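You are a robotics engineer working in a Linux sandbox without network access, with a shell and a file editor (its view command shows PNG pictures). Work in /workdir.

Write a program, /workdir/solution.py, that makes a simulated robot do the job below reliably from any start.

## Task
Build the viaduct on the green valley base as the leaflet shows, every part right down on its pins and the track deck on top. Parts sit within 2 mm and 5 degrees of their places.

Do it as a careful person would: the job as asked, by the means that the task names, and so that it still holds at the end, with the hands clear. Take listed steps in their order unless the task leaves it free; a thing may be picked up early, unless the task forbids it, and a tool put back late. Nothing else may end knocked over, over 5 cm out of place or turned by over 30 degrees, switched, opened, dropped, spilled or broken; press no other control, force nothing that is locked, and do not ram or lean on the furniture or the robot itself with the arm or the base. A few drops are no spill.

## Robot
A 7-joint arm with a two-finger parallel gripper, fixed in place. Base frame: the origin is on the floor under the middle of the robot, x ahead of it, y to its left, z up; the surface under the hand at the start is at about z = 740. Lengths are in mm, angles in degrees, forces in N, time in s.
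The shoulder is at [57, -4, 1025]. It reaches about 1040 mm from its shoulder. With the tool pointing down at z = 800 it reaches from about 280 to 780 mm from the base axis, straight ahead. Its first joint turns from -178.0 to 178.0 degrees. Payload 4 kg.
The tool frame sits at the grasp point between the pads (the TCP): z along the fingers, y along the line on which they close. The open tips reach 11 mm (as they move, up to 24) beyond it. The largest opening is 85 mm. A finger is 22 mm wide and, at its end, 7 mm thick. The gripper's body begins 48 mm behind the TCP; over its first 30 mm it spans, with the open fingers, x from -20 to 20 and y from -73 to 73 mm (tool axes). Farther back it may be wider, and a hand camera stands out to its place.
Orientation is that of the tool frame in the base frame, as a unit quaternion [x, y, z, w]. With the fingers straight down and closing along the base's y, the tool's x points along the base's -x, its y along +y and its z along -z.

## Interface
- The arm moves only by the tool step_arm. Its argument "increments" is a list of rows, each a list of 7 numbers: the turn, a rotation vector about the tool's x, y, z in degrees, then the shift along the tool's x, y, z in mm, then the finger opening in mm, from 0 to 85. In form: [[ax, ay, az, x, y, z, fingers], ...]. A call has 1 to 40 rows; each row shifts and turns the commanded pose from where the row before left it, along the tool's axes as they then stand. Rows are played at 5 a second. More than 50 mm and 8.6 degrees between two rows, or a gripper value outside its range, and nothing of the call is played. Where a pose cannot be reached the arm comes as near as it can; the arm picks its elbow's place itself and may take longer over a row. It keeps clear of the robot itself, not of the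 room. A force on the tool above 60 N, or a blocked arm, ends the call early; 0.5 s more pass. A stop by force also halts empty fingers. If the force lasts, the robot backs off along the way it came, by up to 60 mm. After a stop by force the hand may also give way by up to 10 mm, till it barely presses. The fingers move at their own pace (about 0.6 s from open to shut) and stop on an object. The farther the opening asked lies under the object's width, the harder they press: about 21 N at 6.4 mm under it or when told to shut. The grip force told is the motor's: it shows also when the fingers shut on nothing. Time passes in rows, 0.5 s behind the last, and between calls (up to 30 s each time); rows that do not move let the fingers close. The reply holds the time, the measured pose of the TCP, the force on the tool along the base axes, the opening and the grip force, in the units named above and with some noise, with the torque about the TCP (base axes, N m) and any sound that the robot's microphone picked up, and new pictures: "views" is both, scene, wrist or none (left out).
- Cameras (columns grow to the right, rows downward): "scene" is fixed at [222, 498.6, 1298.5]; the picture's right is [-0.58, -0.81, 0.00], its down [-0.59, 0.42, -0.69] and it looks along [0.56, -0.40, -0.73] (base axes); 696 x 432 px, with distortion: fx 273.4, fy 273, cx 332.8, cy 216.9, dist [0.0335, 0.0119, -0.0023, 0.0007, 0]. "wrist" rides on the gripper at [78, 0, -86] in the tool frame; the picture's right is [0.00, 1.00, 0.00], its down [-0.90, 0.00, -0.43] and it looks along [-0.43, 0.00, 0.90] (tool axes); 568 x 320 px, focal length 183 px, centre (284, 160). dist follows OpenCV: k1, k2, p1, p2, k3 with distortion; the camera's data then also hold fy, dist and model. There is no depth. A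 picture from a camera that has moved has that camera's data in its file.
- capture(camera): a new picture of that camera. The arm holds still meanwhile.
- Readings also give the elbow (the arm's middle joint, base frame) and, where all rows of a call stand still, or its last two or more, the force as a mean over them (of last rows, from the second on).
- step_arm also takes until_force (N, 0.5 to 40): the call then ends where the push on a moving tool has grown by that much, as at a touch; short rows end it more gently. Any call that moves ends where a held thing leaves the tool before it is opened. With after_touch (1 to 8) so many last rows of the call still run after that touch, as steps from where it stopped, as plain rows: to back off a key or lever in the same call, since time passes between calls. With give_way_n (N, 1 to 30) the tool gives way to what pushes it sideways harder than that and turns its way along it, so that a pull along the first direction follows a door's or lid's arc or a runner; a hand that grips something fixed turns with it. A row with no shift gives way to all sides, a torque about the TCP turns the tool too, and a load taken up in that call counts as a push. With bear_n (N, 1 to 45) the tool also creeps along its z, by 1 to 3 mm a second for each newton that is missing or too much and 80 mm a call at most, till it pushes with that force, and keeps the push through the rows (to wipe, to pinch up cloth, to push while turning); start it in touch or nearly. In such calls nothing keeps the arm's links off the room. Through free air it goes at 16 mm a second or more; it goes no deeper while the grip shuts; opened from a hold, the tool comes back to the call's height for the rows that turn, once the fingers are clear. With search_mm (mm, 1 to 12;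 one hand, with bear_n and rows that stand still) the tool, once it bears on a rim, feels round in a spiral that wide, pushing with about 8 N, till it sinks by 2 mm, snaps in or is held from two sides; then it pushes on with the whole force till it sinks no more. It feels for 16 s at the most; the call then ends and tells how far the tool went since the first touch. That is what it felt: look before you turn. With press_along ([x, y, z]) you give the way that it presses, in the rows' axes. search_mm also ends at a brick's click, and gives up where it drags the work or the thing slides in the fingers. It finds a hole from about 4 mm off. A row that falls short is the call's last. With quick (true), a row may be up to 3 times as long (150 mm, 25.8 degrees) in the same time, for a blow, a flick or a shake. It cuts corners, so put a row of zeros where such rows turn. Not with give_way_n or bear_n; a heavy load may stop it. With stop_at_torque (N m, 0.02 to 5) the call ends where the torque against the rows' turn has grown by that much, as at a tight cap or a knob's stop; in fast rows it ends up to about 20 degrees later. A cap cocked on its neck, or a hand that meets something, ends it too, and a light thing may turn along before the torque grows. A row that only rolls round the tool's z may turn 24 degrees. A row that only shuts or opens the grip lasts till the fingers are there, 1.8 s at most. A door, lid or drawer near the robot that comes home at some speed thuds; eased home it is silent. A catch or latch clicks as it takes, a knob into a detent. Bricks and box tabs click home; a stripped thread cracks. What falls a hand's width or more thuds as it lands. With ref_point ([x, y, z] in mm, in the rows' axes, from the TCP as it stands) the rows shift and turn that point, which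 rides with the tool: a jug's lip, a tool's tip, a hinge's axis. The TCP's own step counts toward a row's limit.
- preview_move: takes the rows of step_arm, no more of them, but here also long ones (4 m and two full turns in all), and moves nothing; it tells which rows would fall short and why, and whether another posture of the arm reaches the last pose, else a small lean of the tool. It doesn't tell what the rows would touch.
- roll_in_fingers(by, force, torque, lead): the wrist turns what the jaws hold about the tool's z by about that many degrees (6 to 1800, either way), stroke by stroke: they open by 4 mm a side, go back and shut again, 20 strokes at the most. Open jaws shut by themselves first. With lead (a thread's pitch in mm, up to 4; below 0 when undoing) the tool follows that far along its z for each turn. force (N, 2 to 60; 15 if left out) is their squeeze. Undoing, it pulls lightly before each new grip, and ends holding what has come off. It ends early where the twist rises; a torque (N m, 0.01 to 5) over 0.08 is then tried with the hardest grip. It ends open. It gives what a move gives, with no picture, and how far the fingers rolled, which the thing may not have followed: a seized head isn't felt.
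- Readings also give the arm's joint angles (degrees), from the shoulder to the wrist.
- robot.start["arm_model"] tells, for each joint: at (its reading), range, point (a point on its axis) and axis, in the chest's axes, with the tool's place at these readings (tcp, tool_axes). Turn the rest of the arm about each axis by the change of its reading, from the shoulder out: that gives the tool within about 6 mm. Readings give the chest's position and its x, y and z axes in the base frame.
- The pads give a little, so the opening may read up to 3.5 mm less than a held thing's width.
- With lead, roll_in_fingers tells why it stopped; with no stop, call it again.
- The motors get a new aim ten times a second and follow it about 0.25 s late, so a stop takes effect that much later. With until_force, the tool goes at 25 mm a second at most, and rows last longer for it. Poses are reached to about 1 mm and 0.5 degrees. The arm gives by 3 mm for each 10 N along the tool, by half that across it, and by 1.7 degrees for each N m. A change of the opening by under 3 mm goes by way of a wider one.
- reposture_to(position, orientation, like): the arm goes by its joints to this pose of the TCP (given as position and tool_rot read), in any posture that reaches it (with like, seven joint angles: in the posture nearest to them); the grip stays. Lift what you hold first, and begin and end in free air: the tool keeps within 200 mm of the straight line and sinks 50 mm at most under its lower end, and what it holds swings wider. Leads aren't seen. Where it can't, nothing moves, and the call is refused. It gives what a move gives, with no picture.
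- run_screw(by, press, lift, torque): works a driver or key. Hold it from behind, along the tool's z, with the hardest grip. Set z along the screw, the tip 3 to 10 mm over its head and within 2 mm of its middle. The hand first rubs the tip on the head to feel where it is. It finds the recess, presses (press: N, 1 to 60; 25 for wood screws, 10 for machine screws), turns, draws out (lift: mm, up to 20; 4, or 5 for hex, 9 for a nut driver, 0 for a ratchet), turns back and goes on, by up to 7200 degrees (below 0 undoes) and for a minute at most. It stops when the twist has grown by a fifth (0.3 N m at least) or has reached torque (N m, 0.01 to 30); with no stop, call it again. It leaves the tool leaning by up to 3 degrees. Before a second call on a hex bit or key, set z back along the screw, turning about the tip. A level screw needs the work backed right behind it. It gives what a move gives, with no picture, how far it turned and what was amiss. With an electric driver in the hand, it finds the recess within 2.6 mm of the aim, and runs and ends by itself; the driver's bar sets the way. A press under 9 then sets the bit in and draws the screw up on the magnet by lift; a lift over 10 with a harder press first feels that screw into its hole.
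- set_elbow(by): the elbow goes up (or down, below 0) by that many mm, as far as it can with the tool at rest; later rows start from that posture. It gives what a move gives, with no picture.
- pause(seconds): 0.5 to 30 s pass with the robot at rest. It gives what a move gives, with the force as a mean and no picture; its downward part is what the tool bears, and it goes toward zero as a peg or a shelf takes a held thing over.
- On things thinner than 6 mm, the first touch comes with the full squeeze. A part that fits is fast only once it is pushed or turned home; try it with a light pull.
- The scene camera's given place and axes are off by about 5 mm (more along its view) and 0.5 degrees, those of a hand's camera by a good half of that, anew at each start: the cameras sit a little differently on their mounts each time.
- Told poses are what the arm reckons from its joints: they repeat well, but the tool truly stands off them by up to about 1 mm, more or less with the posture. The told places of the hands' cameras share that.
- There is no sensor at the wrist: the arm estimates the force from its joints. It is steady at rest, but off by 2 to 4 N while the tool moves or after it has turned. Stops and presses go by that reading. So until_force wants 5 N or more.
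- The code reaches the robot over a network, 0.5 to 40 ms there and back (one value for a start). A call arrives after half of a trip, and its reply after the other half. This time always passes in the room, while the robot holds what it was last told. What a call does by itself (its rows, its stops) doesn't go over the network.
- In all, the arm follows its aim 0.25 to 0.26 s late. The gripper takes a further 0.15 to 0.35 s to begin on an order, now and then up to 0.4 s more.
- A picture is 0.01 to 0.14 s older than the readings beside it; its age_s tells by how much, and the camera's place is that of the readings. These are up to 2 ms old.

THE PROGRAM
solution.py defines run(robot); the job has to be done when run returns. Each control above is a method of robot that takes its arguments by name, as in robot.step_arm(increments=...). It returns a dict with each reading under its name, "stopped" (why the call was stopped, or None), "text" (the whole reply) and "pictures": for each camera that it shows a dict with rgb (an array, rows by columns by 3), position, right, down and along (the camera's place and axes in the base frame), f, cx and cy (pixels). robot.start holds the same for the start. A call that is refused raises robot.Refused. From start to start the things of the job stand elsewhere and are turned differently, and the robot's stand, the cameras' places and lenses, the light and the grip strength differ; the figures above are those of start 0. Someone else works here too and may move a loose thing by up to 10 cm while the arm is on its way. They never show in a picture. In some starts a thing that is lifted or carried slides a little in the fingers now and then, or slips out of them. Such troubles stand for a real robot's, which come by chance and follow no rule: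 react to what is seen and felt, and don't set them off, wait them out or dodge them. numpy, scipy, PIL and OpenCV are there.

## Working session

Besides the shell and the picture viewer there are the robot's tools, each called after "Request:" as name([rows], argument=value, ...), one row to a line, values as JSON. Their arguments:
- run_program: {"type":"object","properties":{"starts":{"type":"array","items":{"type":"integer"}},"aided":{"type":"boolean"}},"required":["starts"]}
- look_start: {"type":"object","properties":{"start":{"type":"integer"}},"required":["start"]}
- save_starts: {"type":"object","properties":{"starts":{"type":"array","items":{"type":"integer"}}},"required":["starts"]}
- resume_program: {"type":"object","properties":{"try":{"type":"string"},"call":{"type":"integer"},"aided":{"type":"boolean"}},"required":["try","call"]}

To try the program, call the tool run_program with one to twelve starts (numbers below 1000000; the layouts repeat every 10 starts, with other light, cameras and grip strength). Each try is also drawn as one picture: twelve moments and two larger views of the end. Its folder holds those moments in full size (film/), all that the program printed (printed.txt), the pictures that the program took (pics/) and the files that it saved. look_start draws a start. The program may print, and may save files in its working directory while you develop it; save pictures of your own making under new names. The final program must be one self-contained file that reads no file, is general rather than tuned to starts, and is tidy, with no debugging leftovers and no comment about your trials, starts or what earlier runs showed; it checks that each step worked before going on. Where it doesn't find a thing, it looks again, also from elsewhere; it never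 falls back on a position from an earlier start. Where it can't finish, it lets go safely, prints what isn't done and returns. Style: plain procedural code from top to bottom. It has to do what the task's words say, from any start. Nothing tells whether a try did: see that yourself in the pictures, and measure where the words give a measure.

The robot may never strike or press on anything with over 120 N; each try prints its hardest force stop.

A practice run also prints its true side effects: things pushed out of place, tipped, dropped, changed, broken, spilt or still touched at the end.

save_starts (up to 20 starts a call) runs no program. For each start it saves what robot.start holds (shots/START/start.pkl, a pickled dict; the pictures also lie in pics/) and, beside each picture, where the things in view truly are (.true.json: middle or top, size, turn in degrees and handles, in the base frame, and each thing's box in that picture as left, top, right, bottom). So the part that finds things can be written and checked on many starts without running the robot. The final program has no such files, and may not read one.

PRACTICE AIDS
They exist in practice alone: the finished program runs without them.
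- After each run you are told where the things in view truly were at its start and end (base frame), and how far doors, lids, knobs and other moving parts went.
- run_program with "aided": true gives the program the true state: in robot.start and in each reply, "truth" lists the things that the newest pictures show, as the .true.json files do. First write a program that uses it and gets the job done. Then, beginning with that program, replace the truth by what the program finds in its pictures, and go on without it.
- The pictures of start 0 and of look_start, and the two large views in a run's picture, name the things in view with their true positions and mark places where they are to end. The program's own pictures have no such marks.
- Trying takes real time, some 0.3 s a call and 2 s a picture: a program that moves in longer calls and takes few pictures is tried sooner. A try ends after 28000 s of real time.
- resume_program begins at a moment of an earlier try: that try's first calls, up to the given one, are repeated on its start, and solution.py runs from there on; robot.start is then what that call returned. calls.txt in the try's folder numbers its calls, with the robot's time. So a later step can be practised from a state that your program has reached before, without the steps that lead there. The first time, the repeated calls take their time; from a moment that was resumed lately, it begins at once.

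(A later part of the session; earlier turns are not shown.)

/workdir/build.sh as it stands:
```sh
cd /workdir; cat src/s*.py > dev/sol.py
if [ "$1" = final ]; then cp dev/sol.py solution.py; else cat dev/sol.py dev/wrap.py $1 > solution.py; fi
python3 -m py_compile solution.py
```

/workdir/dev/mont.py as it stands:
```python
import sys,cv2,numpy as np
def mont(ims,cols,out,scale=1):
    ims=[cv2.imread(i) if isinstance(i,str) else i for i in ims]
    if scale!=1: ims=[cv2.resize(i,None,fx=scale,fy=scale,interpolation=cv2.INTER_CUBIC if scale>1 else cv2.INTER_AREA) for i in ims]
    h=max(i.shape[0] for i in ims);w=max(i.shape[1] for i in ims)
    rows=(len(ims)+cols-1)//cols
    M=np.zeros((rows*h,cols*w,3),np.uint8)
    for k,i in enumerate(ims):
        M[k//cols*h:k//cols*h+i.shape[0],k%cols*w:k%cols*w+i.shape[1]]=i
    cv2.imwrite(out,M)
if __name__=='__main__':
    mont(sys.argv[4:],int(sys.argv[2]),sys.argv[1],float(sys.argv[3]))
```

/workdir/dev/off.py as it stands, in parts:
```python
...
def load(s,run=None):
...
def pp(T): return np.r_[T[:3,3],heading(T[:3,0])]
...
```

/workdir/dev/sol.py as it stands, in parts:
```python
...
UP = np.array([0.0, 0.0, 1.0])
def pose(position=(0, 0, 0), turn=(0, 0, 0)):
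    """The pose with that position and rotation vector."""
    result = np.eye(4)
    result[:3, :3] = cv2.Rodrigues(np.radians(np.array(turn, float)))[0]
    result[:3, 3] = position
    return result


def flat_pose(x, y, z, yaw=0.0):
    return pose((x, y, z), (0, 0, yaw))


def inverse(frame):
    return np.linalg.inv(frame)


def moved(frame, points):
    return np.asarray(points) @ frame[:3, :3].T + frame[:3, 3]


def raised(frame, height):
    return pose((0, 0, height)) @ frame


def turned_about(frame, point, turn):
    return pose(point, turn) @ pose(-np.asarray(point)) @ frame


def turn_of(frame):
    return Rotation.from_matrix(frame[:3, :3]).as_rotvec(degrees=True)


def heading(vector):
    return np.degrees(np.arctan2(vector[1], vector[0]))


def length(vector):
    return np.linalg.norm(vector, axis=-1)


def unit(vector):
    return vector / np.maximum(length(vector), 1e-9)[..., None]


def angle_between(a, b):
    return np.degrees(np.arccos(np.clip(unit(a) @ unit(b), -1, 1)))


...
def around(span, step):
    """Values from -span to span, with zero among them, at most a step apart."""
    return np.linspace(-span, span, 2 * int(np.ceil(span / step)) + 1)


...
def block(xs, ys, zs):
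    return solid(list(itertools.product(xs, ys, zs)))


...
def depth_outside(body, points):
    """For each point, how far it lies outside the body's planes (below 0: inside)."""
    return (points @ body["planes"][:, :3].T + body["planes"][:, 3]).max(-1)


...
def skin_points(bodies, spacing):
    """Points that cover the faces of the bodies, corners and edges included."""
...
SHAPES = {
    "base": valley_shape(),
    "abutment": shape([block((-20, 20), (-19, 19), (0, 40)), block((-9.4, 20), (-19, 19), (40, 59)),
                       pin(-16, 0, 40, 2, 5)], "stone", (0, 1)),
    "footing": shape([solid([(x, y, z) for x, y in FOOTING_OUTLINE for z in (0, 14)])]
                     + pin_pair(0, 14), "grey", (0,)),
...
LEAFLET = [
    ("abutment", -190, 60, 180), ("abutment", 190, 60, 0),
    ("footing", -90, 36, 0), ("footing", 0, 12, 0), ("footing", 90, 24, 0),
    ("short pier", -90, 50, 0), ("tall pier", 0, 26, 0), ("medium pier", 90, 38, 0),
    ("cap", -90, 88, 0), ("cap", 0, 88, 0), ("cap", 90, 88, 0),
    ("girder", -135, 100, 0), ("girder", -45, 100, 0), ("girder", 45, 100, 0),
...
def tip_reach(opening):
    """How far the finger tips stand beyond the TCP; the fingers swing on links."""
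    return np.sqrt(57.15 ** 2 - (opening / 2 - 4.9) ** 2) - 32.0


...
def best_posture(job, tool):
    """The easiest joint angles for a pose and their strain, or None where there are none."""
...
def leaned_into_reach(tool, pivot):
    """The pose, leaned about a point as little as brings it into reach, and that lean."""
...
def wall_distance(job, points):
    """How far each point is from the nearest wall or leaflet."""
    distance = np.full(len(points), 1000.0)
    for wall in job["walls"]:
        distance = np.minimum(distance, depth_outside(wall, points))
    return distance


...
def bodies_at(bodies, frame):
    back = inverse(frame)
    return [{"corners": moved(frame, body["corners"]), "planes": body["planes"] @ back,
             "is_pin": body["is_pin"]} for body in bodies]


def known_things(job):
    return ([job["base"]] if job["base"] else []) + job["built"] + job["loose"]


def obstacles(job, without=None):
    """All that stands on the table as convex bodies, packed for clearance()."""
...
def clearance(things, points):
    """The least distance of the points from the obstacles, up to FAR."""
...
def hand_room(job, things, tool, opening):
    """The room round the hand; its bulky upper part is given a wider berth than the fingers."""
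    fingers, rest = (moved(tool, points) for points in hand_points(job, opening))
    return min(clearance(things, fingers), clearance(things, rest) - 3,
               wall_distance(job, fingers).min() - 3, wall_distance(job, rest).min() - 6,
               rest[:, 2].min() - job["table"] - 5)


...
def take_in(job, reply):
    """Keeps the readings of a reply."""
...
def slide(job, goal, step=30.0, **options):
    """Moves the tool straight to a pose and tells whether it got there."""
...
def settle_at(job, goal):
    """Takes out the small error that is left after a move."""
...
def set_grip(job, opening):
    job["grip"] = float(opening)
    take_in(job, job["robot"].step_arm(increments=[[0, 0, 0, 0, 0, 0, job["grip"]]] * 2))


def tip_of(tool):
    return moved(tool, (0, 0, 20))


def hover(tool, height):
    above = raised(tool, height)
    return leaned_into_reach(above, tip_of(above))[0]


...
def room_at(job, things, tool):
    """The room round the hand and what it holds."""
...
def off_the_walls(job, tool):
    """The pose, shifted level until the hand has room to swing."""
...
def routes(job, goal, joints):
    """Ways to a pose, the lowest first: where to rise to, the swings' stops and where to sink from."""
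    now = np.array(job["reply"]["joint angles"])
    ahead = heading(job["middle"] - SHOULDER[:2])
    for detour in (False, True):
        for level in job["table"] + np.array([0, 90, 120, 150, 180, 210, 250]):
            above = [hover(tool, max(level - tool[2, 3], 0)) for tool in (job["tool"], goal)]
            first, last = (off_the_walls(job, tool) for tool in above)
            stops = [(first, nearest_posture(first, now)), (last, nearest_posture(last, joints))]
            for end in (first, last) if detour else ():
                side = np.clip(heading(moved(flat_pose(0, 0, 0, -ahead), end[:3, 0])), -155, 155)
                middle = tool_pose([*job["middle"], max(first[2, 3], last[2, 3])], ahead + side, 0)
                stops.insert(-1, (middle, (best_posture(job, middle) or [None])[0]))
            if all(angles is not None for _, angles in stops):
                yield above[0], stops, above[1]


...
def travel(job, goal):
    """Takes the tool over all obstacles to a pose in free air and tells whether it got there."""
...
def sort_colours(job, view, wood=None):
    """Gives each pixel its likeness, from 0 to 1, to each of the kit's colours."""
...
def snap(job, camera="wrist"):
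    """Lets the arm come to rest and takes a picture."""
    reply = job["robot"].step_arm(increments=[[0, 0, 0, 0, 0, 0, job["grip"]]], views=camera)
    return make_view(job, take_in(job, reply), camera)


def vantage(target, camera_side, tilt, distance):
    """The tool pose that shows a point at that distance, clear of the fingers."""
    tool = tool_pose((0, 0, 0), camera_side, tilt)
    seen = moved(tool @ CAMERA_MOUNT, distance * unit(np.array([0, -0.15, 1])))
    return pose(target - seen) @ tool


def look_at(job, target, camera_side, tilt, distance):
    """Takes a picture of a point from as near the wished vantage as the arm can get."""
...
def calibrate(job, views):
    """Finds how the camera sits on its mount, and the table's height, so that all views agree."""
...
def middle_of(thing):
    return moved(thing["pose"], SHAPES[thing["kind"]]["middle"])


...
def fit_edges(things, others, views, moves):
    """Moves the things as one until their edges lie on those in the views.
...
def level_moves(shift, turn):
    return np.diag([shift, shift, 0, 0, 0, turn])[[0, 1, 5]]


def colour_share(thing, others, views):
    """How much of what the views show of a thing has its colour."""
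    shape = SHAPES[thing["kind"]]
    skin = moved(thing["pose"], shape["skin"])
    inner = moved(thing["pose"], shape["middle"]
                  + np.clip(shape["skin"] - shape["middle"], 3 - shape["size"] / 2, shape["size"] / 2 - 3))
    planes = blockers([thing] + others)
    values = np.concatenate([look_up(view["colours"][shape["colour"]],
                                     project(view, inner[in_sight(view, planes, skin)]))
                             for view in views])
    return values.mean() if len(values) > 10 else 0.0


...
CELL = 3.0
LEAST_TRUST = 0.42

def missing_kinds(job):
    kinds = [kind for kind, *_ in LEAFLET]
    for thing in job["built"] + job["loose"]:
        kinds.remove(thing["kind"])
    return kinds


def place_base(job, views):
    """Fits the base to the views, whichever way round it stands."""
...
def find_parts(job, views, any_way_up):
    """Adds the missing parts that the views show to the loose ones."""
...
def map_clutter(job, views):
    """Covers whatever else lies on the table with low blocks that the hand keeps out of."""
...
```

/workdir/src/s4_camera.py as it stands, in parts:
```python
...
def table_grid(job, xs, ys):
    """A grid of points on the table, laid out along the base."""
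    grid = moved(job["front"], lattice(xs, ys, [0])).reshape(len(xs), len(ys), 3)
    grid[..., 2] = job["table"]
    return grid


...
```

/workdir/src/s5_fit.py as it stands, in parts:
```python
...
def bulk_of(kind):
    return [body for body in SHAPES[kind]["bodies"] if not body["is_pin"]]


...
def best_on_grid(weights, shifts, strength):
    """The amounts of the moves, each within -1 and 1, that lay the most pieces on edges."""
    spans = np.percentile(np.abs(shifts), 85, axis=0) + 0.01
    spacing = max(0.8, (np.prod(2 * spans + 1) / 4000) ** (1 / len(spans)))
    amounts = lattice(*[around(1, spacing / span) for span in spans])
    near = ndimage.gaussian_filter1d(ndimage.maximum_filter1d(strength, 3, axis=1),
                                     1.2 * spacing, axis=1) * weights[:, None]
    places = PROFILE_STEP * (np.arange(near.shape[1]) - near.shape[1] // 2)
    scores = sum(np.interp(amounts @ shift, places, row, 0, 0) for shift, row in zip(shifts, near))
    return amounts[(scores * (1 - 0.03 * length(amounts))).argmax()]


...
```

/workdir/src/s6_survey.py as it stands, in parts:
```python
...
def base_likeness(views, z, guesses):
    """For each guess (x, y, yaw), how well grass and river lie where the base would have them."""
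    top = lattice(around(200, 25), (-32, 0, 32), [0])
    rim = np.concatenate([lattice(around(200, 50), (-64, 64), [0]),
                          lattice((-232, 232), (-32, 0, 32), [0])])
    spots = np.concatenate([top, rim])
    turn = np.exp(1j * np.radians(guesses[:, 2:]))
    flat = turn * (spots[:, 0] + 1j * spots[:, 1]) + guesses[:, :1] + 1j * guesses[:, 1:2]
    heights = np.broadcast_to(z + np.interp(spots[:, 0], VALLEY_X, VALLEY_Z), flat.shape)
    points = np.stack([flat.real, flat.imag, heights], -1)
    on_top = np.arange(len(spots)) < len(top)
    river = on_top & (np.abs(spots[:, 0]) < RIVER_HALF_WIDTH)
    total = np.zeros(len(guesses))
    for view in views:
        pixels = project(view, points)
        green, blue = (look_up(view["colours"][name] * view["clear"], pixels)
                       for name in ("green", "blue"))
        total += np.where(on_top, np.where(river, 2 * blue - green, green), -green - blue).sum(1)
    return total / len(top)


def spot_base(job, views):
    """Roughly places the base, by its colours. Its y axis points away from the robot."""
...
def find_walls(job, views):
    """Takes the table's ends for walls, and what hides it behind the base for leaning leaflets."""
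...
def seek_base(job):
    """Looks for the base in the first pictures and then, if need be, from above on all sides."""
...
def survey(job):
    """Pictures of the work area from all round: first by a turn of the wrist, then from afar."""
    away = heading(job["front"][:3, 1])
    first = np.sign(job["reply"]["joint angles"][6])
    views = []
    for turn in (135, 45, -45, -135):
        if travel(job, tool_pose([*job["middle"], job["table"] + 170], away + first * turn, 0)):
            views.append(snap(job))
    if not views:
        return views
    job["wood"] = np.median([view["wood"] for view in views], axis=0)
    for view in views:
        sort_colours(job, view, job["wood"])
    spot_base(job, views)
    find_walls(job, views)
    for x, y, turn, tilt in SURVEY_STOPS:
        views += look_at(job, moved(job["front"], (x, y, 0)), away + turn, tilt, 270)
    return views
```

```bash
cd /workdir && sed -i 's/spans = np.percentile(np.abs(shifts), 85, axis=0) + 0.01/spans = np.minimum(np.abs(shifts).max(0), 15) + 0.01/' src/s5_fit.py && cat > src/s8_plan.py <<'EOF'
# ---------------------------------------------------------------- planning grips

WIDEST_GRIP = 76.0
LEAST_ROOM = 1.0


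def grip_on(points, across, tilt, offset, depth):
    """The pads round a cloud of points: the tool's pose, the width and the smaller contact area.

    They close along 'across', stand 'offset' from the middle and reach 'depth' below the top.
    """
    ahead = unit(np.cross(UP, across))
    tool = np.eye(4)
    tool[:3, :3] = np.stack([ahead, across, np.cross(ahead, across)], 1)
    tool = tool @ pose(turn=(0, tilt, 0))
    along = points @ ahead - offset - ((points @ ahead).min() + (points @ ahead).max()) / 2
    near = points[np.abs(along) < 11]
    lowest = max(near[:, 2].max() - depth, near[:, 2].min() + 2)
    centre = near.mean(0) - along[np.abs(along) < 11].mean() * ahead
    centre[2] = (lowest + near[:, 2].max()) / 2
    corner = 11 * abs(tool[2, 0]) + (np.ptp(near @ across) / 2 + 10) * abs(across[2])
    tool[:3, 3] = centre + tool[:3, 2] * (lowest + corner - centre[2]) / tool[2, 2]
    x, y, z = moved(inverse(tool), points).T
    y = y[(np.abs(x) < 11) & (z < 0)]
    if len(y) < 4 or np.ptp(y) > WIDEST_GRIP:
        return None, 0.0, 0.0
    area = 2.0 * min((y < y.min() + 0.3).sum(), (y > y.max() - 0.3).sum())
    return tool @ pose((0, (y.min() + y.max()) / 2, -tip_reach(np.ptp(y)))), np.ptp(y), area


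def list_grips(points, directions, tilts, extra_cost=0.0):
    """Grips on a cloud of points: each with its cost, the tool's pose, width and contact area."""
    grips = []
    height = np.ptp(points[:, 2])
    for across in directions:
        spare = min(np.ptp(points @ unit(np.cross(UP, across))) / 2 - 9, 45)
        offsets = around(spare, 12) if spare > 5 else [0]
        depths = (24, 17, 10) if height > 20 else (height - 2, 0.6 * height)
        for tilt, offset, depth in itertools.product(tilts, offsets, depths):
            tool, width, area = grip_on(points, across, tilt, offset, depth)
            cost = (extra_cost + ((tilt - 5) / 35) ** 2 + (offset / 16) ** 2 + 4 * abs(across[2])
                    + 2 * (1 - depth / depths[0]) + 120 / (area + 30))
            if width:
                grips.append({"cost": cost, "tool": tool, "width": width, "area": area})
    return grips


def square_grips(thing, axes, tilts):
    """Grips with the pads flat on the part's faces."""
    points = moved(thing["pose"], skin_points(bulk_of(thing["kind"]), 2))
    directions = [side * thing["pose"][:3, axis] for axis in axes for side in (-1, 1)
                  if abs(thing["pose"][2, axis]) < 0.75]
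    return list_grips(points, directions, tilts)


def rough_grips(thing):
    """Grips that only serve to get a part out of a tight spot: askew, or on a side wall."""
    bodies = bodies_at(bulk_of(thing["kind"]), thing["pose"])
    is_channel = thing["kind"] in ("girder", "deck")
    yaws = heading(thing["pose"][:3, 0]) + np.arange(90, 450, 180 if is_channel else 15)
    directions = [(flat_pose(0, 0, 0, yaw) @ pose(turn=(0, roll, 0)))[:3, 0]
                  for yaw in yaws for roll in (around(30, 10) if is_channel else around(15, 15))]
    return [grip for group in ([bodies[1:2], bodies[2:3]] if is_channel else [bodies])
            for grip in list_grips(skin_points(group, 2), directions, around(30, 15), 3.0)]


def stand_at(job, things, tool, width, gaps, most_lean):
    """How the hand can stand at a grip: the cost, the pose brought into reach and the opening."""
    pivot = moved(tool, (0, 0, 16))
    lifted, lean = leaned_into_reach(raised(tool, 6), pivot + 6 * UP)
    tool = raised(lifted, -6)
    found = lean <= most_lean and best_posture(job, hover(tool, 70)) and best_posture(job, tool)
    options = []
    for gap in gaps if found else ():
        room = hand_room(job, things, tool, width + 2 * gap)
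        if room >= LEAST_ROOM:
            cost = found[1] + 0.6 * lean + (max(8 - room, 0) / 4) ** 2 + (gaps[0] - gap) / 4
            options.append((cost, tool, min(width + 2 * gap, 85)))
        if not -4 < room < 8:
            break
    return min(options, key=lambda option: option[0], default=None)


def best_plan(job, thing, grips, goals, limit=np.inf):
    """The cheapest way, below a limit, to take a thing to one of the goals, or None."""
    things = obstacles(job, thing)
    best = None
    for grip in sorted(grips, key=lambda grip: grip["cost"]):
        if grip["cost"] >= limit - 0.3:
            break
        pick = stand_at(job, things, grip["tool"], grip["width"], (6, 3.5, 2), 3)
        for extra, goal in goals if pick else ():
            tool = goal @ inverse(thing["pose"]) @ grip["tool"]
            cost = grip["cost"] + pick[0] + extra + (angle_between(tool[:3, 2], -UP) / 45) ** 2
            place = (cost < limit and tool[2, 2] < -0.5
                     and stand_at(job, things, tool, grip["width"], (5, 3), 6))
            if place and cost + place[0] < limit:
                limit = cost + place[0]
                best = {"cost": limit, "thing": thing, "width": grip["width"], "goal": goal,
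                        "pick": pick[1], "opening": pick[2], "place": place[1], "release": place[2]}
    return best


def seat_of(job, step):
    _, x, z, yaw = step
    return job["base"]["pose"] @ flat_pose(x, 0, z, yaw)


def plan_fitting(job, step, candidates):
    """The best way to take one of these parts straight to its seat, or None."""
    kind = step[0]
    goals = [(0, seat_of(job, step) @ flat_pose(0, 0, 0, yaw))
             for yaw in ((0,) if kind == "abutment" else (0, 180))]
    best = None
    for thing in candidates:
        if turns_to_upright(kind, thing["pose"]) == 0:
            grips = [grip for grip in square_grips(thing, SHAPES[kind]["grip_axes"], around(40, 10))
                     if grip["area"] > 50]
            best = best_plan(job, thing, grips, goals, best["cost"] if best else np.inf) or best
    return best


def turns_to_upright(kind, frame):
    """How many quarter turns in the fingers it takes to stand a part up."""
    if frame[2, 2] > 0.995:
        return 0
    level_axis = np.abs(frame[2, :2]).argmin()
    can_turn = frame[2, 2] > -0.3 and SHAPES[kind]["size"][level_axis] < WIDEST_GRIP
    return 1 if can_turn or frame[2, 2] > 0.7 else 2


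def free_spots(job, thing):
    """A few places in the middle of the work area that have the most room round them."""
    things = obstacles(job, thing)
    places = table_grid(job, around(220, 20), np.arange(-380, -130, 20)).reshape(-1, 3)
    room = (things["planes"] @ np.c_[places + 5 * UP, np.ones(len(places))].T).max(1).min(0)
    worth = (np.minimum(np.minimum(room, wall_distance(job, places) - 70), 110)
             - 0.2 * np.abs(length(places[:, :2]) - 530))
    spots = []
    for _ in range(3):
        spots.append(places[worth.argmax()])
        worth[length(places - spots[-1]) < 90] = -np.inf
    return spots


def parking_goals(job, thing, frames):
    """Poses at the free spots, each with a cost, for a part that lies as in one of the frames."""
    shape, things = SHAPES[thing["kind"]], obstacles(job, thing)
    due = next(step for step in LEAFLET[len(job["built"]):] if step[0] == thing["kind"])
    goals = []
    for (rank, spot), frame in itertools.product(enumerate(free_spots(job, thing)), frames):
        low = [*moved(frame, shape["middle"])[:2], moved(frame, shape["corners"])[:, 2].min()]
        straight = heading(seat_of(job, due)[:3, 0]) - heading(frame[:3, 0])
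        for turn in range(-150, 181, 30):
            goal = flat_pose(*spot, straight + turn) @ pose(-np.array(low)) @ frame
            skin = moved(goal, shape["skin"])
            if min(clearance(things, skin), wall_distance(job, skin).min()) > 12:
                goals.append((0.4 * rank + abs(turn) / 120, goal))
    return sorted(goals, key=lambda goal: goal[0])


def plan_parking(job, thing):
    """A way to take a part to a free spot, if it can be, nearer to upright; or None."""
    kind = thing["kind"]
    turns = turns_to_upright(kind, thing["pose"])
    grips = square_grips(thing, (0, 1, 2), np.arange(-45, 56, 10))
    better = [rest for rest in SHAPES[kind]["rests"] if turns_to_upright(kind, rest) < turns]
    return (best_plan(job, thing, grips, parking_goals(job, thing, better)) if better else None) or \
        best_plan(job, thing, grips + rough_grips(thing), parking_goals(job, thing, [thing["pose"]]))


def plan_step(job, step):
    """The next move toward a step, and whether it ends on the seat; else it frees the part."""
    candidates = [thing for thing in job["loose"] if thing["kind"] == step[0]]
    plan = plan_fitting(job, step, candidates)
    if plan:
        return plan, True
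    neighbours = [other for thing in candidates
                  for other in sorted(job["loose"], key=lambda other: gap_between(thing, other))
                  if other["kind"] != step[0] and gap_between(thing, other) < 80]
    for thing in candidates + neighbours:
        plan = plan_parking(job, thing)
        if plan:
            break
    return plan, False


def gap_between(thing, other):
    skin = moved(inverse(other["pose"]) @ thing["pose"], SHAPES[thing["kind"]]["skin"])
    return min(depth_outside(body, skin).min() for body in bulk_of(other["kind"]))


EOF
bash build.sh; cd dev; cat > t9.py <<'EOF'
from off import *
def desc(job,T): 
    L=inverse(job['front'])@T;return f"side{heading(np.cross(UP,L[:3,1]))-90:5.0f} tilt{np.degrees(np.arcsin(T[2,0])):4.0f} roll{np.degrees(np.arcsin(T[2,1])):4.1f}"
def sim(job,verbose=5):
    out=[]
    for step in LEAFLET:
        for k in range(4):
            t0=time.time();plan,direct=plan_step(job,step)
            if not plan: print('  NO PLAN',step,[pp(inverse(job['front'])@t['pose']).round() for t in job['loose'] if t['kind']==step[0]]);return out+['FAIL']
            t=plan['thing'];th=obstacles(job,t)
            if plan['cost']>verbose or not direct: print('  ',t['kind'],step[1],direct,pp(inverse(job['front'])@t['pose']).round(),'cost',round(plan['cost'],1),'w',round(plan['width']),round(plan['opening']),desc(job,plan['pick']),'|',desc(job,plan['place']),'room',round(hand_room(job,th,plan['pick'],plan['opening']),1),round(hand_room(job,th,plan['place'],plan['release']),1),moved(inverse(t['pose'])@plan['pick'],(0,0,20)).round(),round(time.time()-t0,1))
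            t['pose']=plan['goal'];out.append(round(float(plan['cost']),1))
            if direct: job['loose']=[x for x in job['loose'] if x is not t];job['built'].append(t);break
        else: return out+['LOOP']
    return out
if __name__=='__main__':
  for s in map(int,sys.argv[1:]):
    job=pickle.load(open(f'../tmp/job{s}.pkl','rb'));t0=time.time();print(s);print('  ',sim(job),round(time.time()-t0))
EOF
export OMP_NUM_THREADS=1 OPENBLAS_NUM_THREADS=1; python3 t9.py 0 11 2 3 14 >../tmp/o1 2>&1 & python3 t9.py 5 16 17 8 19 >../tmp/o2 2>&1; wait; cat ../tmp/o1 ../tmp/o2
```

```text
0
   abutment 190 False [ 291. -162.    0.  168.] cost 1.1 w 38 50 side   78 tilt -15 roll 0.0 | side  -90 tilt -15 roll 0.0 room 5.6 22.0 [-2. -0. 41.] 3.2
   [0.8, 1.1, 1.1, 2.4, 1.5, 3.3, 0.2, 0.3, 0.3, 0.5, 0.7, 0.9, 0.7, 0.5, 1.0, 1.5, 0.9] 9
11
   girder 135 True [-233.  -76.    0.  143.] cost 5.3 w 23 35 side   53 tilt  40 roll 0.0 | side  -90 tilt  40 roll 0.0 room 2.9 8.3 [-15.  -0.  13.] 0.6
   [0.4, 0.3, 2.4, 1.4, 3.1, 0.9, 0.6, 0.3, 0.5, 0.6, 1.1, 0.5, 0.7, 0.8, 5.3, 0.7] 7
2
   girder 135 True [ 301. -169.    0.  -57.] cost 8.4 w 23 35 side -147 tilt  40 roll 0.0 | side  -90 tilt  40 roll 0.0 room 3.2 4.9 [-29.  -0.  17.] 0.8
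   [0.3, 0.3, 2.4, 1.5, 4.8, 0.3, 0.5, 0.3, 0.5, 1.1, 1.2, 0.5, 0.8, 0.5, 8.4, 0.7] 8
3
   footing 90 False [-112.  -72.    0.  101.] cost 3.3 w 56 68 side   11 tilt   5 roll 0.0 | side  -90 tilt   5 roll 0.0 room 4.6 22.0 [0. 0. 3.] 2.5
   [1.0, 1.0, 2.8, 2.5, 3.3, 3.3, 0.3, 0.5, 2.0, 0.7, 0.7, 4.6, 2.5, 2.4, 2.4, 2.7, 2.7] 16
14
   girder 135 False [  -9.  -73.    0. -174.] cost 6.3 w 4 16 side  -84 tilt   0 roll-10.0 | side   90 tilt   0 roll-10.0 room 4.1 22.0 [ 0. 10. 15.] 3.2
   [0.3, 0.5, 2.4, 1.5, 3.1, 0.3, 0.7, 1.1, 0.5, 0.9, 1.4, 0.5, 0.6, 1.2, 6.3, 0.5, 0.7] 10
5
   footing 90 False [-275.   10.    0.   93.] cost 6.7 w 27 39 side -267 tilt   0 roll15.0 | side    0 tilt   0 roll15.0 room 13.0 22.0 [-1.  9. 13.] 2.3
   [1.0, 0.8, 2.5, 1.5, 6.7, 3.1, 1.7, 0.5, 0.3, 0.6, 0.5, 0.8, 1.0, 0.6, 0.6, 0.7, 0.8] 10
16
   cap 90 False [250. -16.   0. -89.] cost 7.5 w 15 27 side -269 tilt   0 roll15.0 | side -150 tilt   0 roll15.0 room 8.6 22.0 [ 6.  0. 15.] 3.8
   [0.6, 1.9, 2.4, 1.4, 3.1, 0.4, 0.5, 0.6, 0.5, 0.5, 7.5, 0.6, 0.5, 0.5, 0.5, 2.7, 0.7] 14
17
   cap 90 False [246.  -1.   0.  51.] cost 8.5 w 27 39 side -264 tilt   0 roll15.0 | side   45 tilt   0 roll15.0 room 5.0 22.0 [-7. -7. 13.] 3.5
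   [0.7, 1.0, 2.4, 1.4, 3.1, 1.2, 0.3, 0.3, 0.6, 0.7, 8.5, 0.8, 0.9, 0.7, 0.6, 4.0, 0.8] 12
8
   footing 90 True [-293.   48.    0. -132.] cost 9.0 w 26 38 side   47 tilt  23 roll 1.3 | side    0 tilt  20 roll 0.0 room 2.7 2.5 [ -0. -18.  14.] 0.2
   [1.2, 0.6, 2.5, 1.4, 9.0, 0.5, 0.3, 0.3, 0.7, 0.9, 3.1, 1.0, 0.6, 0.5, 0.7, 0.8] 6
19
   footing 90 False [-99. -75.   0.  96.] cost 2.6 w 56 68 side    6 tilt   5 roll 0.0 | side  -90 tilt   5 roll 0.0 room 9.2 15.1 [0. 0. 3.] 2.3
   [0.3, 0.6, 2.4, 1.6, 2.6, 3.1, 2.4, 0.3, 0.4, 0.7, 0.5, 3.1, 0.5, 0.5, 0.5, 1.0, 0.7] 11
```

```bash
cd /workdir && sed -i 's/^\(.*job\["dbg2"\].*\)$/\1  # DBG/' src/s6_survey.py && sed -i 's/^\(.*job.setdefault("dbg".*\)$/\1  # DBG/' src/s7_find.py && sed -i 's/LEAST_TRUST = 0.42/LEAST_TRUST = 0.45/' src/s7_find.py && cat > build.sh <<'EOF'
cd /workdir; cat src/s*.py > dev/sol.py
if [ "$1" = final ]; then grep -v '# DBG' dev/sol.py > solution.py; else cat dev/sol.py dev/wrap.py $1 > solution.py; fi
python3 -m py_compile solution.py
EOF
cat > src/s9_run.py <<'EOF'
# ---------------------------------------------------------------- keeping track of the parts

def note(job, *a): print(f"[{len(globals().get('_LOG', [])) - 1}]", *[np.round(x, 2) if isinstance(x, (float, np.floating)) else x for x in a])  # DBG
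def dd(a, b): e = inverse(a) @ b; return np.r_[e[:3, 3], turn_of(e)]  # DBG


def all_but(things, *left_out):
    return [thing for thing in things if not any(thing is other for other in left_out)]


def lose(job, thing, place):
    """Notes that a part is no longer where it was thought to be, and where to look for it."""
    job["loose"] = all_but(job["loose"], thing)
    job["held"] = None
    job["lost at"].append(np.array([*place[:2], job["table"]]))


def forget_gone(job, views):
    """Drops the loose parts whose places the views show empty, and tells whether there were any."""
    gone = [thing for thing in job["loose"]
            if colour_share(thing, all_but(known_things(job), thing), views, unseen=1.0) < 0.55]
    for thing in gone:
        note(job, "GONE", thing["kind"], middle_of(thing), colour_share(thing, all_but(known_things(job), thing), views, unseen=1.0))  # DBG
        lose(job, thing, middle_of(thing))
    return bool(gone)


def look_round(job, place):
    """Pictures of a place from above and from four sides."""
    views = []
    for x, y in ((0, 0), (-90, -70), (-90, 70), (90, 70), (90, -70)):
        target = place + job["front"][:3, :2] @ (x, y)
        target = tip_of(off_the_walls(job, vantage(target, heading(place), 0, 250))) \
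            - tip_of(vantage(np.zeros(3), heading(place), 0, 250))
        views += look_at(job, target, heading(place), np.interp(length(target[:2]), (400, 800), (0, 20)), 250)
    return views


def search(job, kind):
    """Looks for lost parts where they were last seen, and all over if one of a kind is lacking."""
    while job["lost at"] and missing_kinds(job):
        set_grip(job, 0)
        views = look_round(job, job["lost at"].pop())
        forget_gone(job, views)
        find_parts(job, views, True)
        note(job, "searched", len(views), missing_kinds(job), [(t["kind"], middle_of(t), t["pose"][2, :3], t["trust"]) for t in job["loose"][-1:]])  # DBG
    job["lost at"] = []
    if not any(thing["kind"] == kind for thing in job["loose"]):
        set_grip(job, 0)
        views = survey(job)
        forget_gone(job, views)
        find_parts(job, views, True)
        note(job, "surveyed", len(views), missing_kinds(job))  # DBG


# ---------------------------------------------------------------- handling

def backed_off(job, tool, height):
    """A pose that much higher from which the camera sees what is between the fingers now."""
    things = obstacles(job, job["held"])
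    for share in (1, 0.5, 0):
        shift = tool[:3, 2] * (1, 1, 0) * share * height / tool[2, 2]
        above = hover(pose(shift) @ tool, height)
        if best_posture(job, above) and room_at(job, things, above) > 10:
            break
    return above


def lower_to(job, goal, guarded, force=8):
    """Lowers the tool; over the last stretch it stops at a touch. Gives the height that is left."""
    slide(job, raised(goal, guarded), step=20, until_force=25) if False else slide(job, raised(goal, guarded), step=20)
    settle_at(job, raised(goal, guarded))
    slide(job, goal, step=3, until_force=force)
    return job["tool"][2, 3] - goal[2, 3]


def rise(job, height):
    slide(job, raised(job["tool"], 12), step=6)
    slide(job, hover(job["tool"], height - 12), step=20)


def holds(job):
    """Whether the part is still in the fingers; one that has slipped out is noted as lost."""
    if job["held"] and job["opening"] < 0.5 * job["held width"]:
        note(job, "SLIPPED", job["tool"][:3, 3], job["reply"]["stopped"])  # DBG
        lose(job, job["held"], tip_of(job["tool"]))
    return bool(job["held"])


def pick(job, plan):
    """Looks closely at the part, grips it and lifts it. Tells whether it is held."""
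    thing = plan["thing"]
    set_grip(job, plan["opening"])
    height = max(job["table"] + 95 - tip_of(plan["pick"])[2], 50)
    if not travel(job, backed_off(job, plan["pick"], height)):
        note(job, "no way to pick")  # DBG
        return False
    view = snap(job)
    if forget_gone(job, [view]):
        return False
    moves = level_moves(4, np.degrees(5 / SHAPES[thing["kind"]]["size"].max()))
    change, share, amount = fit_edges([thing], all_but(known_things(job), thing), [view], moves)
    note(job, "look", thing["kind"], dd(thing["pose"], change @ thing["pose"]), share, amount)  # DBG
    if share < LEAST_TRUST:
        lose(job, thing, middle_of(thing))
        return False
    thing["pose"], goal = change @ thing["pose"], change @ plan["pick"]
    if lower_to(job, goal, 30) > 1.5:
        note(job, "BLOCKED", dd(goal, job["tool"]), job["reply"]["contact_force"])  # DBG
        rise(job, height)
        lose(job, thing, middle_of(thing))
        return False
    settle_at(job, goal)
    set_grip(job, 0)
    view = snap(job)
    note(job, "grip", job["opening"], plan["width"], job["reply"]["grip_force"], dd(goal, job["tool"]), job["reply"]["contact_force"])  # DBG
    if not 0.6 * plan["width"] < job["opening"] < plan["width"] + 4:
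        set_grip(job, plan["opening"])
        rise(job, height)
        lose(job, thing, middle_of(thing))
        return False
    job.update({"held": thing, "held width": job["opening"],
                "in hand": inverse(job["tool"]) @ thing["pose"]})
    if plan["direct"]:
        job["in hand"] = squared(job["in hand"], plan["in hand"])
    measure_in_hand(job, view)
    rise(job, height)
    return holds(job)


def squared(in_hand, planned):
    """A part's pose in the hand once the pads have centred it and turned it flat against them."""
    error = in_hand @ inverse(planned)
    x, _, z = moved(error, (0, 0, 15)) - (0, 0, 15)
    return pose((x, 0, z)) @ turned_about(planned, (0, 0, 15), (0, turn_of(error)[1], 0))


def measure_in_hand(job, view):
    part = dict(job["held"], pose=view["tool"] @ job["in hand"])
    x, y, z = view["tool"][:3, :3].T
    turn = np.degrees(8 / SHAPES[part["kind"]]["size"].max())
    for moves in (level_moves(3, turn / 4), [[*6 * x, 0, 0, 0], [*y, 0, 0, 0], [*6 * z, 0, 0, 0], [0, 0, 0, *turn * y]]):
        change, share, amount = fit_edges([part], [], [view], moves)
        note(job, "  in hand", dd(part["pose"], change @ part["pose"]), share, amount)  # DBG
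        if len(moves) == 3:
            result = inverse(view["tool"]) @ change @ part["pose"]
    return result


def sight_seat(job, view, seat):
    """Where a seat is as this picture shows the base and what stands on it."""
    held = [dict(job["held"], pose=view["tool"] @ job["in hand"])] if job["held"] else []
    moves = np.diag([3, 3, 2, 0, 0, 0.5])[[0, 1, 2, 5]]
    change, share, amount = fit_edges([job["base"]] + job["built"], held + all_but(job["loose"], job["held"]), [view], moves)
    note(job, "  seat", dd(seat, change @ seat), share, amount)  # DBG
    return change @ seat


def let_go(job, opening):
    set_grip(job, opening)
    job["held"] = None
    rise(job, max(job["table"] + 95 - tip_of(job["tool"])[2], 55))


def park(job, plan):
    """Sets the held part down at a free spot and finds it there."""
    thing = job["held"]
    if not (travel(job, hover(plan["place"], 85)) and holds(job)):
        return
    left = lower_to(job, raised(plan["place"], -1), 25, force=6)
    note(job, "parked", left)  # DBG
    let_go(job, plan["release"])
    lose(job, thing, tip_of(plan["place"]))


def fit_on(job, plan):
    """Lowers the held part on its pins, lets go and looks whether it sits there."""
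    thing = job["held"]
    if not (travel(job, hover(plan["place"], 30)) and holds(job)):
        note(job, "no way to place")  # DBG
        return
    view = snap(job)
    in_hand = measure_in_hand(job, view)
    seat = sight_seat(job, view, plan["goal"])
    for x, y in ((0, 0), (1, 0), (-1, 0), (0, 1), (0, -1), (2, 0), (-2, 0), (0, 2), (0, -2)):
        goal = seat @ pose((x, y, 0)) @ inverse(in_hand)
        goal = raised(leaned_into_reach(raised(goal, 6), seat[:3, 3] + 6 * UP)[0], -6)
        left = lower_to(job, raised(goal, -5), 18) - 5
        note(job, "  lowered", (x, y), left, dd(seat, job["tool"] @ in_hand), job["reply"]["contact_force"], job["reply"]["torque"])  # DBG
        if not holds(job):
            return
        if left < 1.2:
            break
    else:
        rise(job, 40)
        return
    measure_in_hand(job, snap(job))  # DBG
    let_go(job, plan["release"])
    view = snap(job)
    job["loose"] = all_but(job["loose"], thing)
    thing["pose"] = plan["goal"]
    job["built"].append(thing)
    seat = sight_seat(job, view, plan["goal"])
    change, share, amount = fit_edges([dict(thing, pose=seat)], job["built"][:-1], [view], np.diag([3, 3, 6, 0, 0, 3])[[0, 1, 2, 5]])
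    note(job, "  check", dd(seat, change @ seat), share, amount)  # DBG


# ---------------------------------------------------------------- the job

def new_job(robot):
    job = {"robot": robot, "table": 740.0, "mount error": np.eye(4), "calibrated": False,
           "wood": None, "walls": [], "base": None, "built": [], "loose": [], "held": None,
           "hand points": {}, "grip": 85.0, "middle": np.array([470.0, 0.0]), "lost at": []}
    job["clutter"] = [block((-1500, 1500), (-1500, 1500), (0, job["table"] + 100))]
    take_in(job, robot.start)
    return job


def take_stock(job):
    """Finds the base, the walls and the parts, and tells whether building can begin."""
    set_grip(job, 0)
    if not seek_base(job):
        return False
    views = survey(job)
    if not (calibrate(job, views) and place_base(job, views)):
        return False
    find_parts(job, views, False)
    map_clutter(job, views)
    note(job, "stock", missing_kinds(job), job["table"], dd(np.eye(4), job["mount error"]), dd(np.eye(4), job["base"]["pose"]))  # DBG
    return True


def build_step(job, step):
    """Fits the part of one step of the leaflet and tells whether it sits."""
    count = len(job["built"])
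    for _ in range(6):
        search(job, step[0])
        plan, direct = plan_step(job, step)
        note(job, "STEP", step, direct, plan and (plan["thing"]["kind"], middle_of(plan["thing"]), round(plan["cost"], 1)))  # DBG
        if not plan:
            return False
        plan["direct"] = direct
        if pick(job, plan):
            (fit_on if direct else park)(job, plan)
        if len(job["built"]) > count:
            return True
        if holds(job):
            return False
    return False


def run(robot):
    job = new_job(robot)
    if take_stock(job):
        for step in LEAFLET:
            if not build_step(job, step):
                print("failed", step)
                break
EOF
python3 - <<'EOF'
p='/workdir/src/s5_fit.py';s=open(p).read()
s=s.replace("def colour_share(thing, others, views):","def colour_share(thing, others, views, unseen=0.0):").replace("return values.mean() if len(values) > 10 else 0.0","return values.mean() if len(values) > 0.2 * len(skin) else unseen")
s=s.replace('''                             for view in views])
    return values''','''                             for view in views
                             if length(view["camera"][:3, 3] - middle_of(thing)) < 450] + [[]])
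    return values''')
open(p,'w').write(s)
p='/workdir/src/s8_plan.py';s=open(p).read()
s=s.replace('''"pick": pick[1], "opening": pick[2],''','''"in hand": inverse(grip["tool"]) @ thing["pose"],
                        "pick": pick[1], "opening": pick[2],''')
open(p,'w').write(s)
p='/workdir/src/s6_survey.py';s=open(p).read()
s=s.replace('''    if not views:
        return views
    job["wood"] = np.median([view["wood"] for view in views], axis=0)
    for view in views:
        sort_colours(job, view, job["wood"])
    spot_base(job, views)
    find_walls(job, views)
''','''    if views and not job["base"]:
        job["wood"] = np.median([view["wood"] for view in views], axis=0)
        for view in views:
            sort_colours(job, view, job["wood"])
        spot_base(job, views)
        find_walls(job, views)
''')
open(p,'w').write(s)
p='/workdir/src/s3_move.py';s=open(p).read()
s=s.replace("np.array([0, 90, 120, 150, 180, 210, 250])","np.array([110, 135, 160, 185, 215, 250])")
open(p,'w').write(s)
EOF
bash build.sh
```

```text
(no output)
```

Request:
run_program(starts=[0,1,4])

```text
start 0: the program ran to its end; ended at 874 s after 583 calls; force stops 0; side effects: none; picture: runs/009_start0/film.png
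truly, at the start (base frame, mm): stone abutment middle [608.0, -347.0, 771.0], turned 78.0 degrees; stone abutment middle [449.0, 127.0, 771.0], turned 11.0 degrees; pier footing middle [418.0, -9.0, 751.0], turned -155.0 degrees; short stone pier middle [540.0, -313.0, 763.0], turned -162.0 degrees; pier cap middle [437.0, 64.0, 748.0], turned -19.0 degrees; pier footing middle [491.0, 247.0, 751.0], turned 87.0 degrees; tall stone pier middle [664.0, -215.0, 775.0], turned 65.0 degrees; pier cap middle [642.0, -42.0, 748.0], turned -87.0 degrees; pier footing middle [691.0, 41.0, 751.0], turned 82.0 degrees; medium stone pier middle [688.0, -117.0, 769.0], turned -159.0 degrees; pier cap middle [591.0, -92.0, 748.0], turned 100.0 degrees; girder span middle [713.0, 231.0, 748.0], turned 14.0 degrees; girder span middle [588.0, 90.0, 748.0], turned -96.0 degrees; girder span middle [438.0, -189.0, 748.0], turned 24.0 degrees; girder span middle [421.0, -110.0, 748.0], turned -158.0 degrees; track deck middle [535.0, -56.0, 748.0], turned -91.0 degrees
truly, at the end (base frame, mm): stone abutment middle [770.0, -247.0, 831.0], turned -90.0 degrees; stone abutment middle [770.0, 133.0, 831.0], turned 91.0 degrees; pier footing middle [770.0, -57.0, 763.0], turned -90.0 degrees; short stone pier middle [770.0, 33.0, 813.0], turned 90.0 degrees; pier cap middle [771.0, 33.0, 836.0], turned -91.0 degrees; pier footing middle [770.0, 33.0, 787.0], turned 90.0 degrees; tall stone pier middle [771.0, -57.0, 801.0], turned 90.0 degrees; pier cap middle [771.0, -147.0, 836.0], turned -91.0 degrees; pier footing middle [770.0, -147.0, 775.0], turned 90.0 degrees; medium stone pier middle [771.0, -147.0, 807.0], turned 90.0 degrees; pier cap middle [771.0, -58.0, 836.0],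 turned -90.0 degrees; girder span middle [771.0, -12.0, 848.0], turned 90.0 degrees; girder span middle [770.0, -192.0, 848.0], turned -90.0 degrees; girder span middle [771.0, 78.0, 848.0], turned 90.0 degrees; girder span middle [771.0, -103.0, 848.0], turned -90.0 degrees; track deck middle [770.0, -57.0, 857.0], turned 90.0 degrees

start 1: the program ran to its end; ended at 879 s after 610 calls; force stops 0; side effects: via deck is still touched; picture: runs/009_start1/film.png
truly, at the start (base frame, mm): stone abutment middle [606.0, -172.0, 771.0], turned -38.0 degrees; stone abutment middle [616.0, 161.0, 771.0], turned -178.0 degrees; pier footing middle [399.0, 251.0, 751.0], turned -94.0 degrees; short stone pier middle [703.0, -209.0, 763.0], turned 86.0 degrees; pier cap middle [623.0, -101.0, 748.0], turned 10.0 degrees; pier footing middle [458.0, 358.0, 751.0], turned -129.0 degrees; tall stone pier middle [567.0, -234.0, 775.0], turned -102.0 degrees; pier cap middle [541.0, 410.0, 748.0], turned -175.0 degrees; pier footing middle [587.0, 35.0, 751.0], turned -118.0 degrees; medium stone pier middle [540.0, -110.0, 769.0], turned 94.0 degrees; pier cap middle [558.0, 103.0, 748.0], turned -62.0 degrees; girder span middle [364.0, 149.0, 748.0], turned 120.0 degrees; girder span middle [644.0, 276.0, 748.0], turned -128.0 degrees; girder span middle [402.0, -63.0, 748.0], turned 66.0 degrees; girder span middle [378.0, -197.0, 748.0], turned 60.0 degrees; track deck middle [492.0, 43.0, 748.0], turned -90.0 degrees
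truly, at the end (base frame, mm): stone abutment middle [720.0, -148.0, 831.0], turned -90.0 degrees; stone abutment middle [720.0, 232.0, 831.0], turned 91.0 degrees; pier footing middle [720.0, -47.0, 775.0], turned -90.0 degrees; short stone pier middle [720.0, 133.0, 813.0], turned 90.0 degrees; pier cap middle [721.0, 43.0, 836.0], turned 90.0 degrees; pier footing middle [720.0, 42.0, 763.0], turned -90.0 degrees; tall stone pier middle [720.0, 43.0, 801.0], turned -90.0 degrees; pier cap middle [721.0, -47.0, 836.0], turned 92.0 degrees; pier footing middle [720.0, 133.0, 787.0], turned -90.0 degrees; medium stone pier middle [720.0, -47.0, 807.0], turned -89.0 degrees; pier cap middle [721.0, 133.0, 836.0], turned -90.0 degrees; girder span middle [721.0, -2.0, 848.0], turned -90.0 degrees; girder span middle [721.0, -93.0, 848.0], turned 89.0 degrees; girder span middle [721.0, 88.0, 848.0], turned -90.0 degrees; girder span middle [720.0, 178.0, 848.0], turned -90.0 degrees; track deck middle [718.0, 38.0, 906.0], turned 90.0 degrees

start 4: the program ran to its end; ended at 712 s after 516 calls; force stops 0; side effects: via span0 is still touched; picture: runs/009_start4/film.png
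truly, at the start (base frame, mm): stone abutment middle [390.0, -193.0, 771.0], turned 147.0 degrees; stone abutment middle [626.0, 319.0, 771.0], turned -164.0 degrees; pier footing middle [556.0, 244.0, 751.0], turned 125.0 degrees; short stone pier middle [418.0, -73.0, 763.0], turned 109.0 degrees; pier cap middle [437.0, 357.0, 748.0], turned -133.0 degrees; pier footing middle [604.0, -61.0, 751.0], turned 103.0 degrees; tall stone pier middle [324.0, -97.0, 775.0], turned -178.0 degrees; pier cap middle [712.0, 309.0, 748.0], turned 50.0 degrees; pier footing middle [591.0, 78.0, 751.0], turned -174.0 degrees; medium stone pier middle [650.0, 134.0, 769.0], turned -62.0 degrees; pier cap middle [374.0, 35.0, 748.0], turned 95.0 degrees; girder span middle [401.0, 232.0, 748.0], turned 51.0 degrees; girder span middle [647.0, 52.0, 748.0], turned -84.0 degrees; girder span middle [521.0, -214.0, 748.0], turned -16.0 degrees; girder span middle [563.0, -141.0, 748.0], turned -31.0 degrees; track deck middle [477.0, 103.0, 748.0], turned -90.0 degrees
truly, at the end (base frame, mm): stone abutment middle [720.0, -147.0, 831.0], turned -90.0 degrees; stone abutment middle [720.0, 233.0, 831.0], turned 90.0 degrees; pier footing middle [720.0, -47.0, 775.0], turned 90.0 degrees; short stone pier middle [720.0, 133.0, 813.0], turned -90.0 degrees; pier cap middle [719.0, 133.0, 836.0], turned 90.0 degrees; pier footing middle [720.0, 43.0, 763.0], turned -90.0 degrees; tall stone pier middle [720.0, 43.0, 801.0], turned -90.0 degrees; pier cap middle [719.0, -47.0, 836.0], turned 90.0 degrees; pier footing middle [720.0, 132.0, 787.0], turned 90.0 degrees; medium stone pier middle [720.0, -47.0, 807.0], turned -90.0 degrees; pier cap middle [719.0, 43.0, 836.0],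 turned -89.0 degrees; girder span middle [719.0, 179.0, 900.0], turned -90.0 degrees; girder span middle [647.0, 52.0, 748.0], turned -84.0 degrees; girder span middle [521.0, -214.0, 748.0], turned -16.0 degrees; girder span middle [563.0, -141.0, 748.0], turned -31.0 degrees; track deck middle [477.0, 103.0, 748.0], turned -90.0 degrees
```

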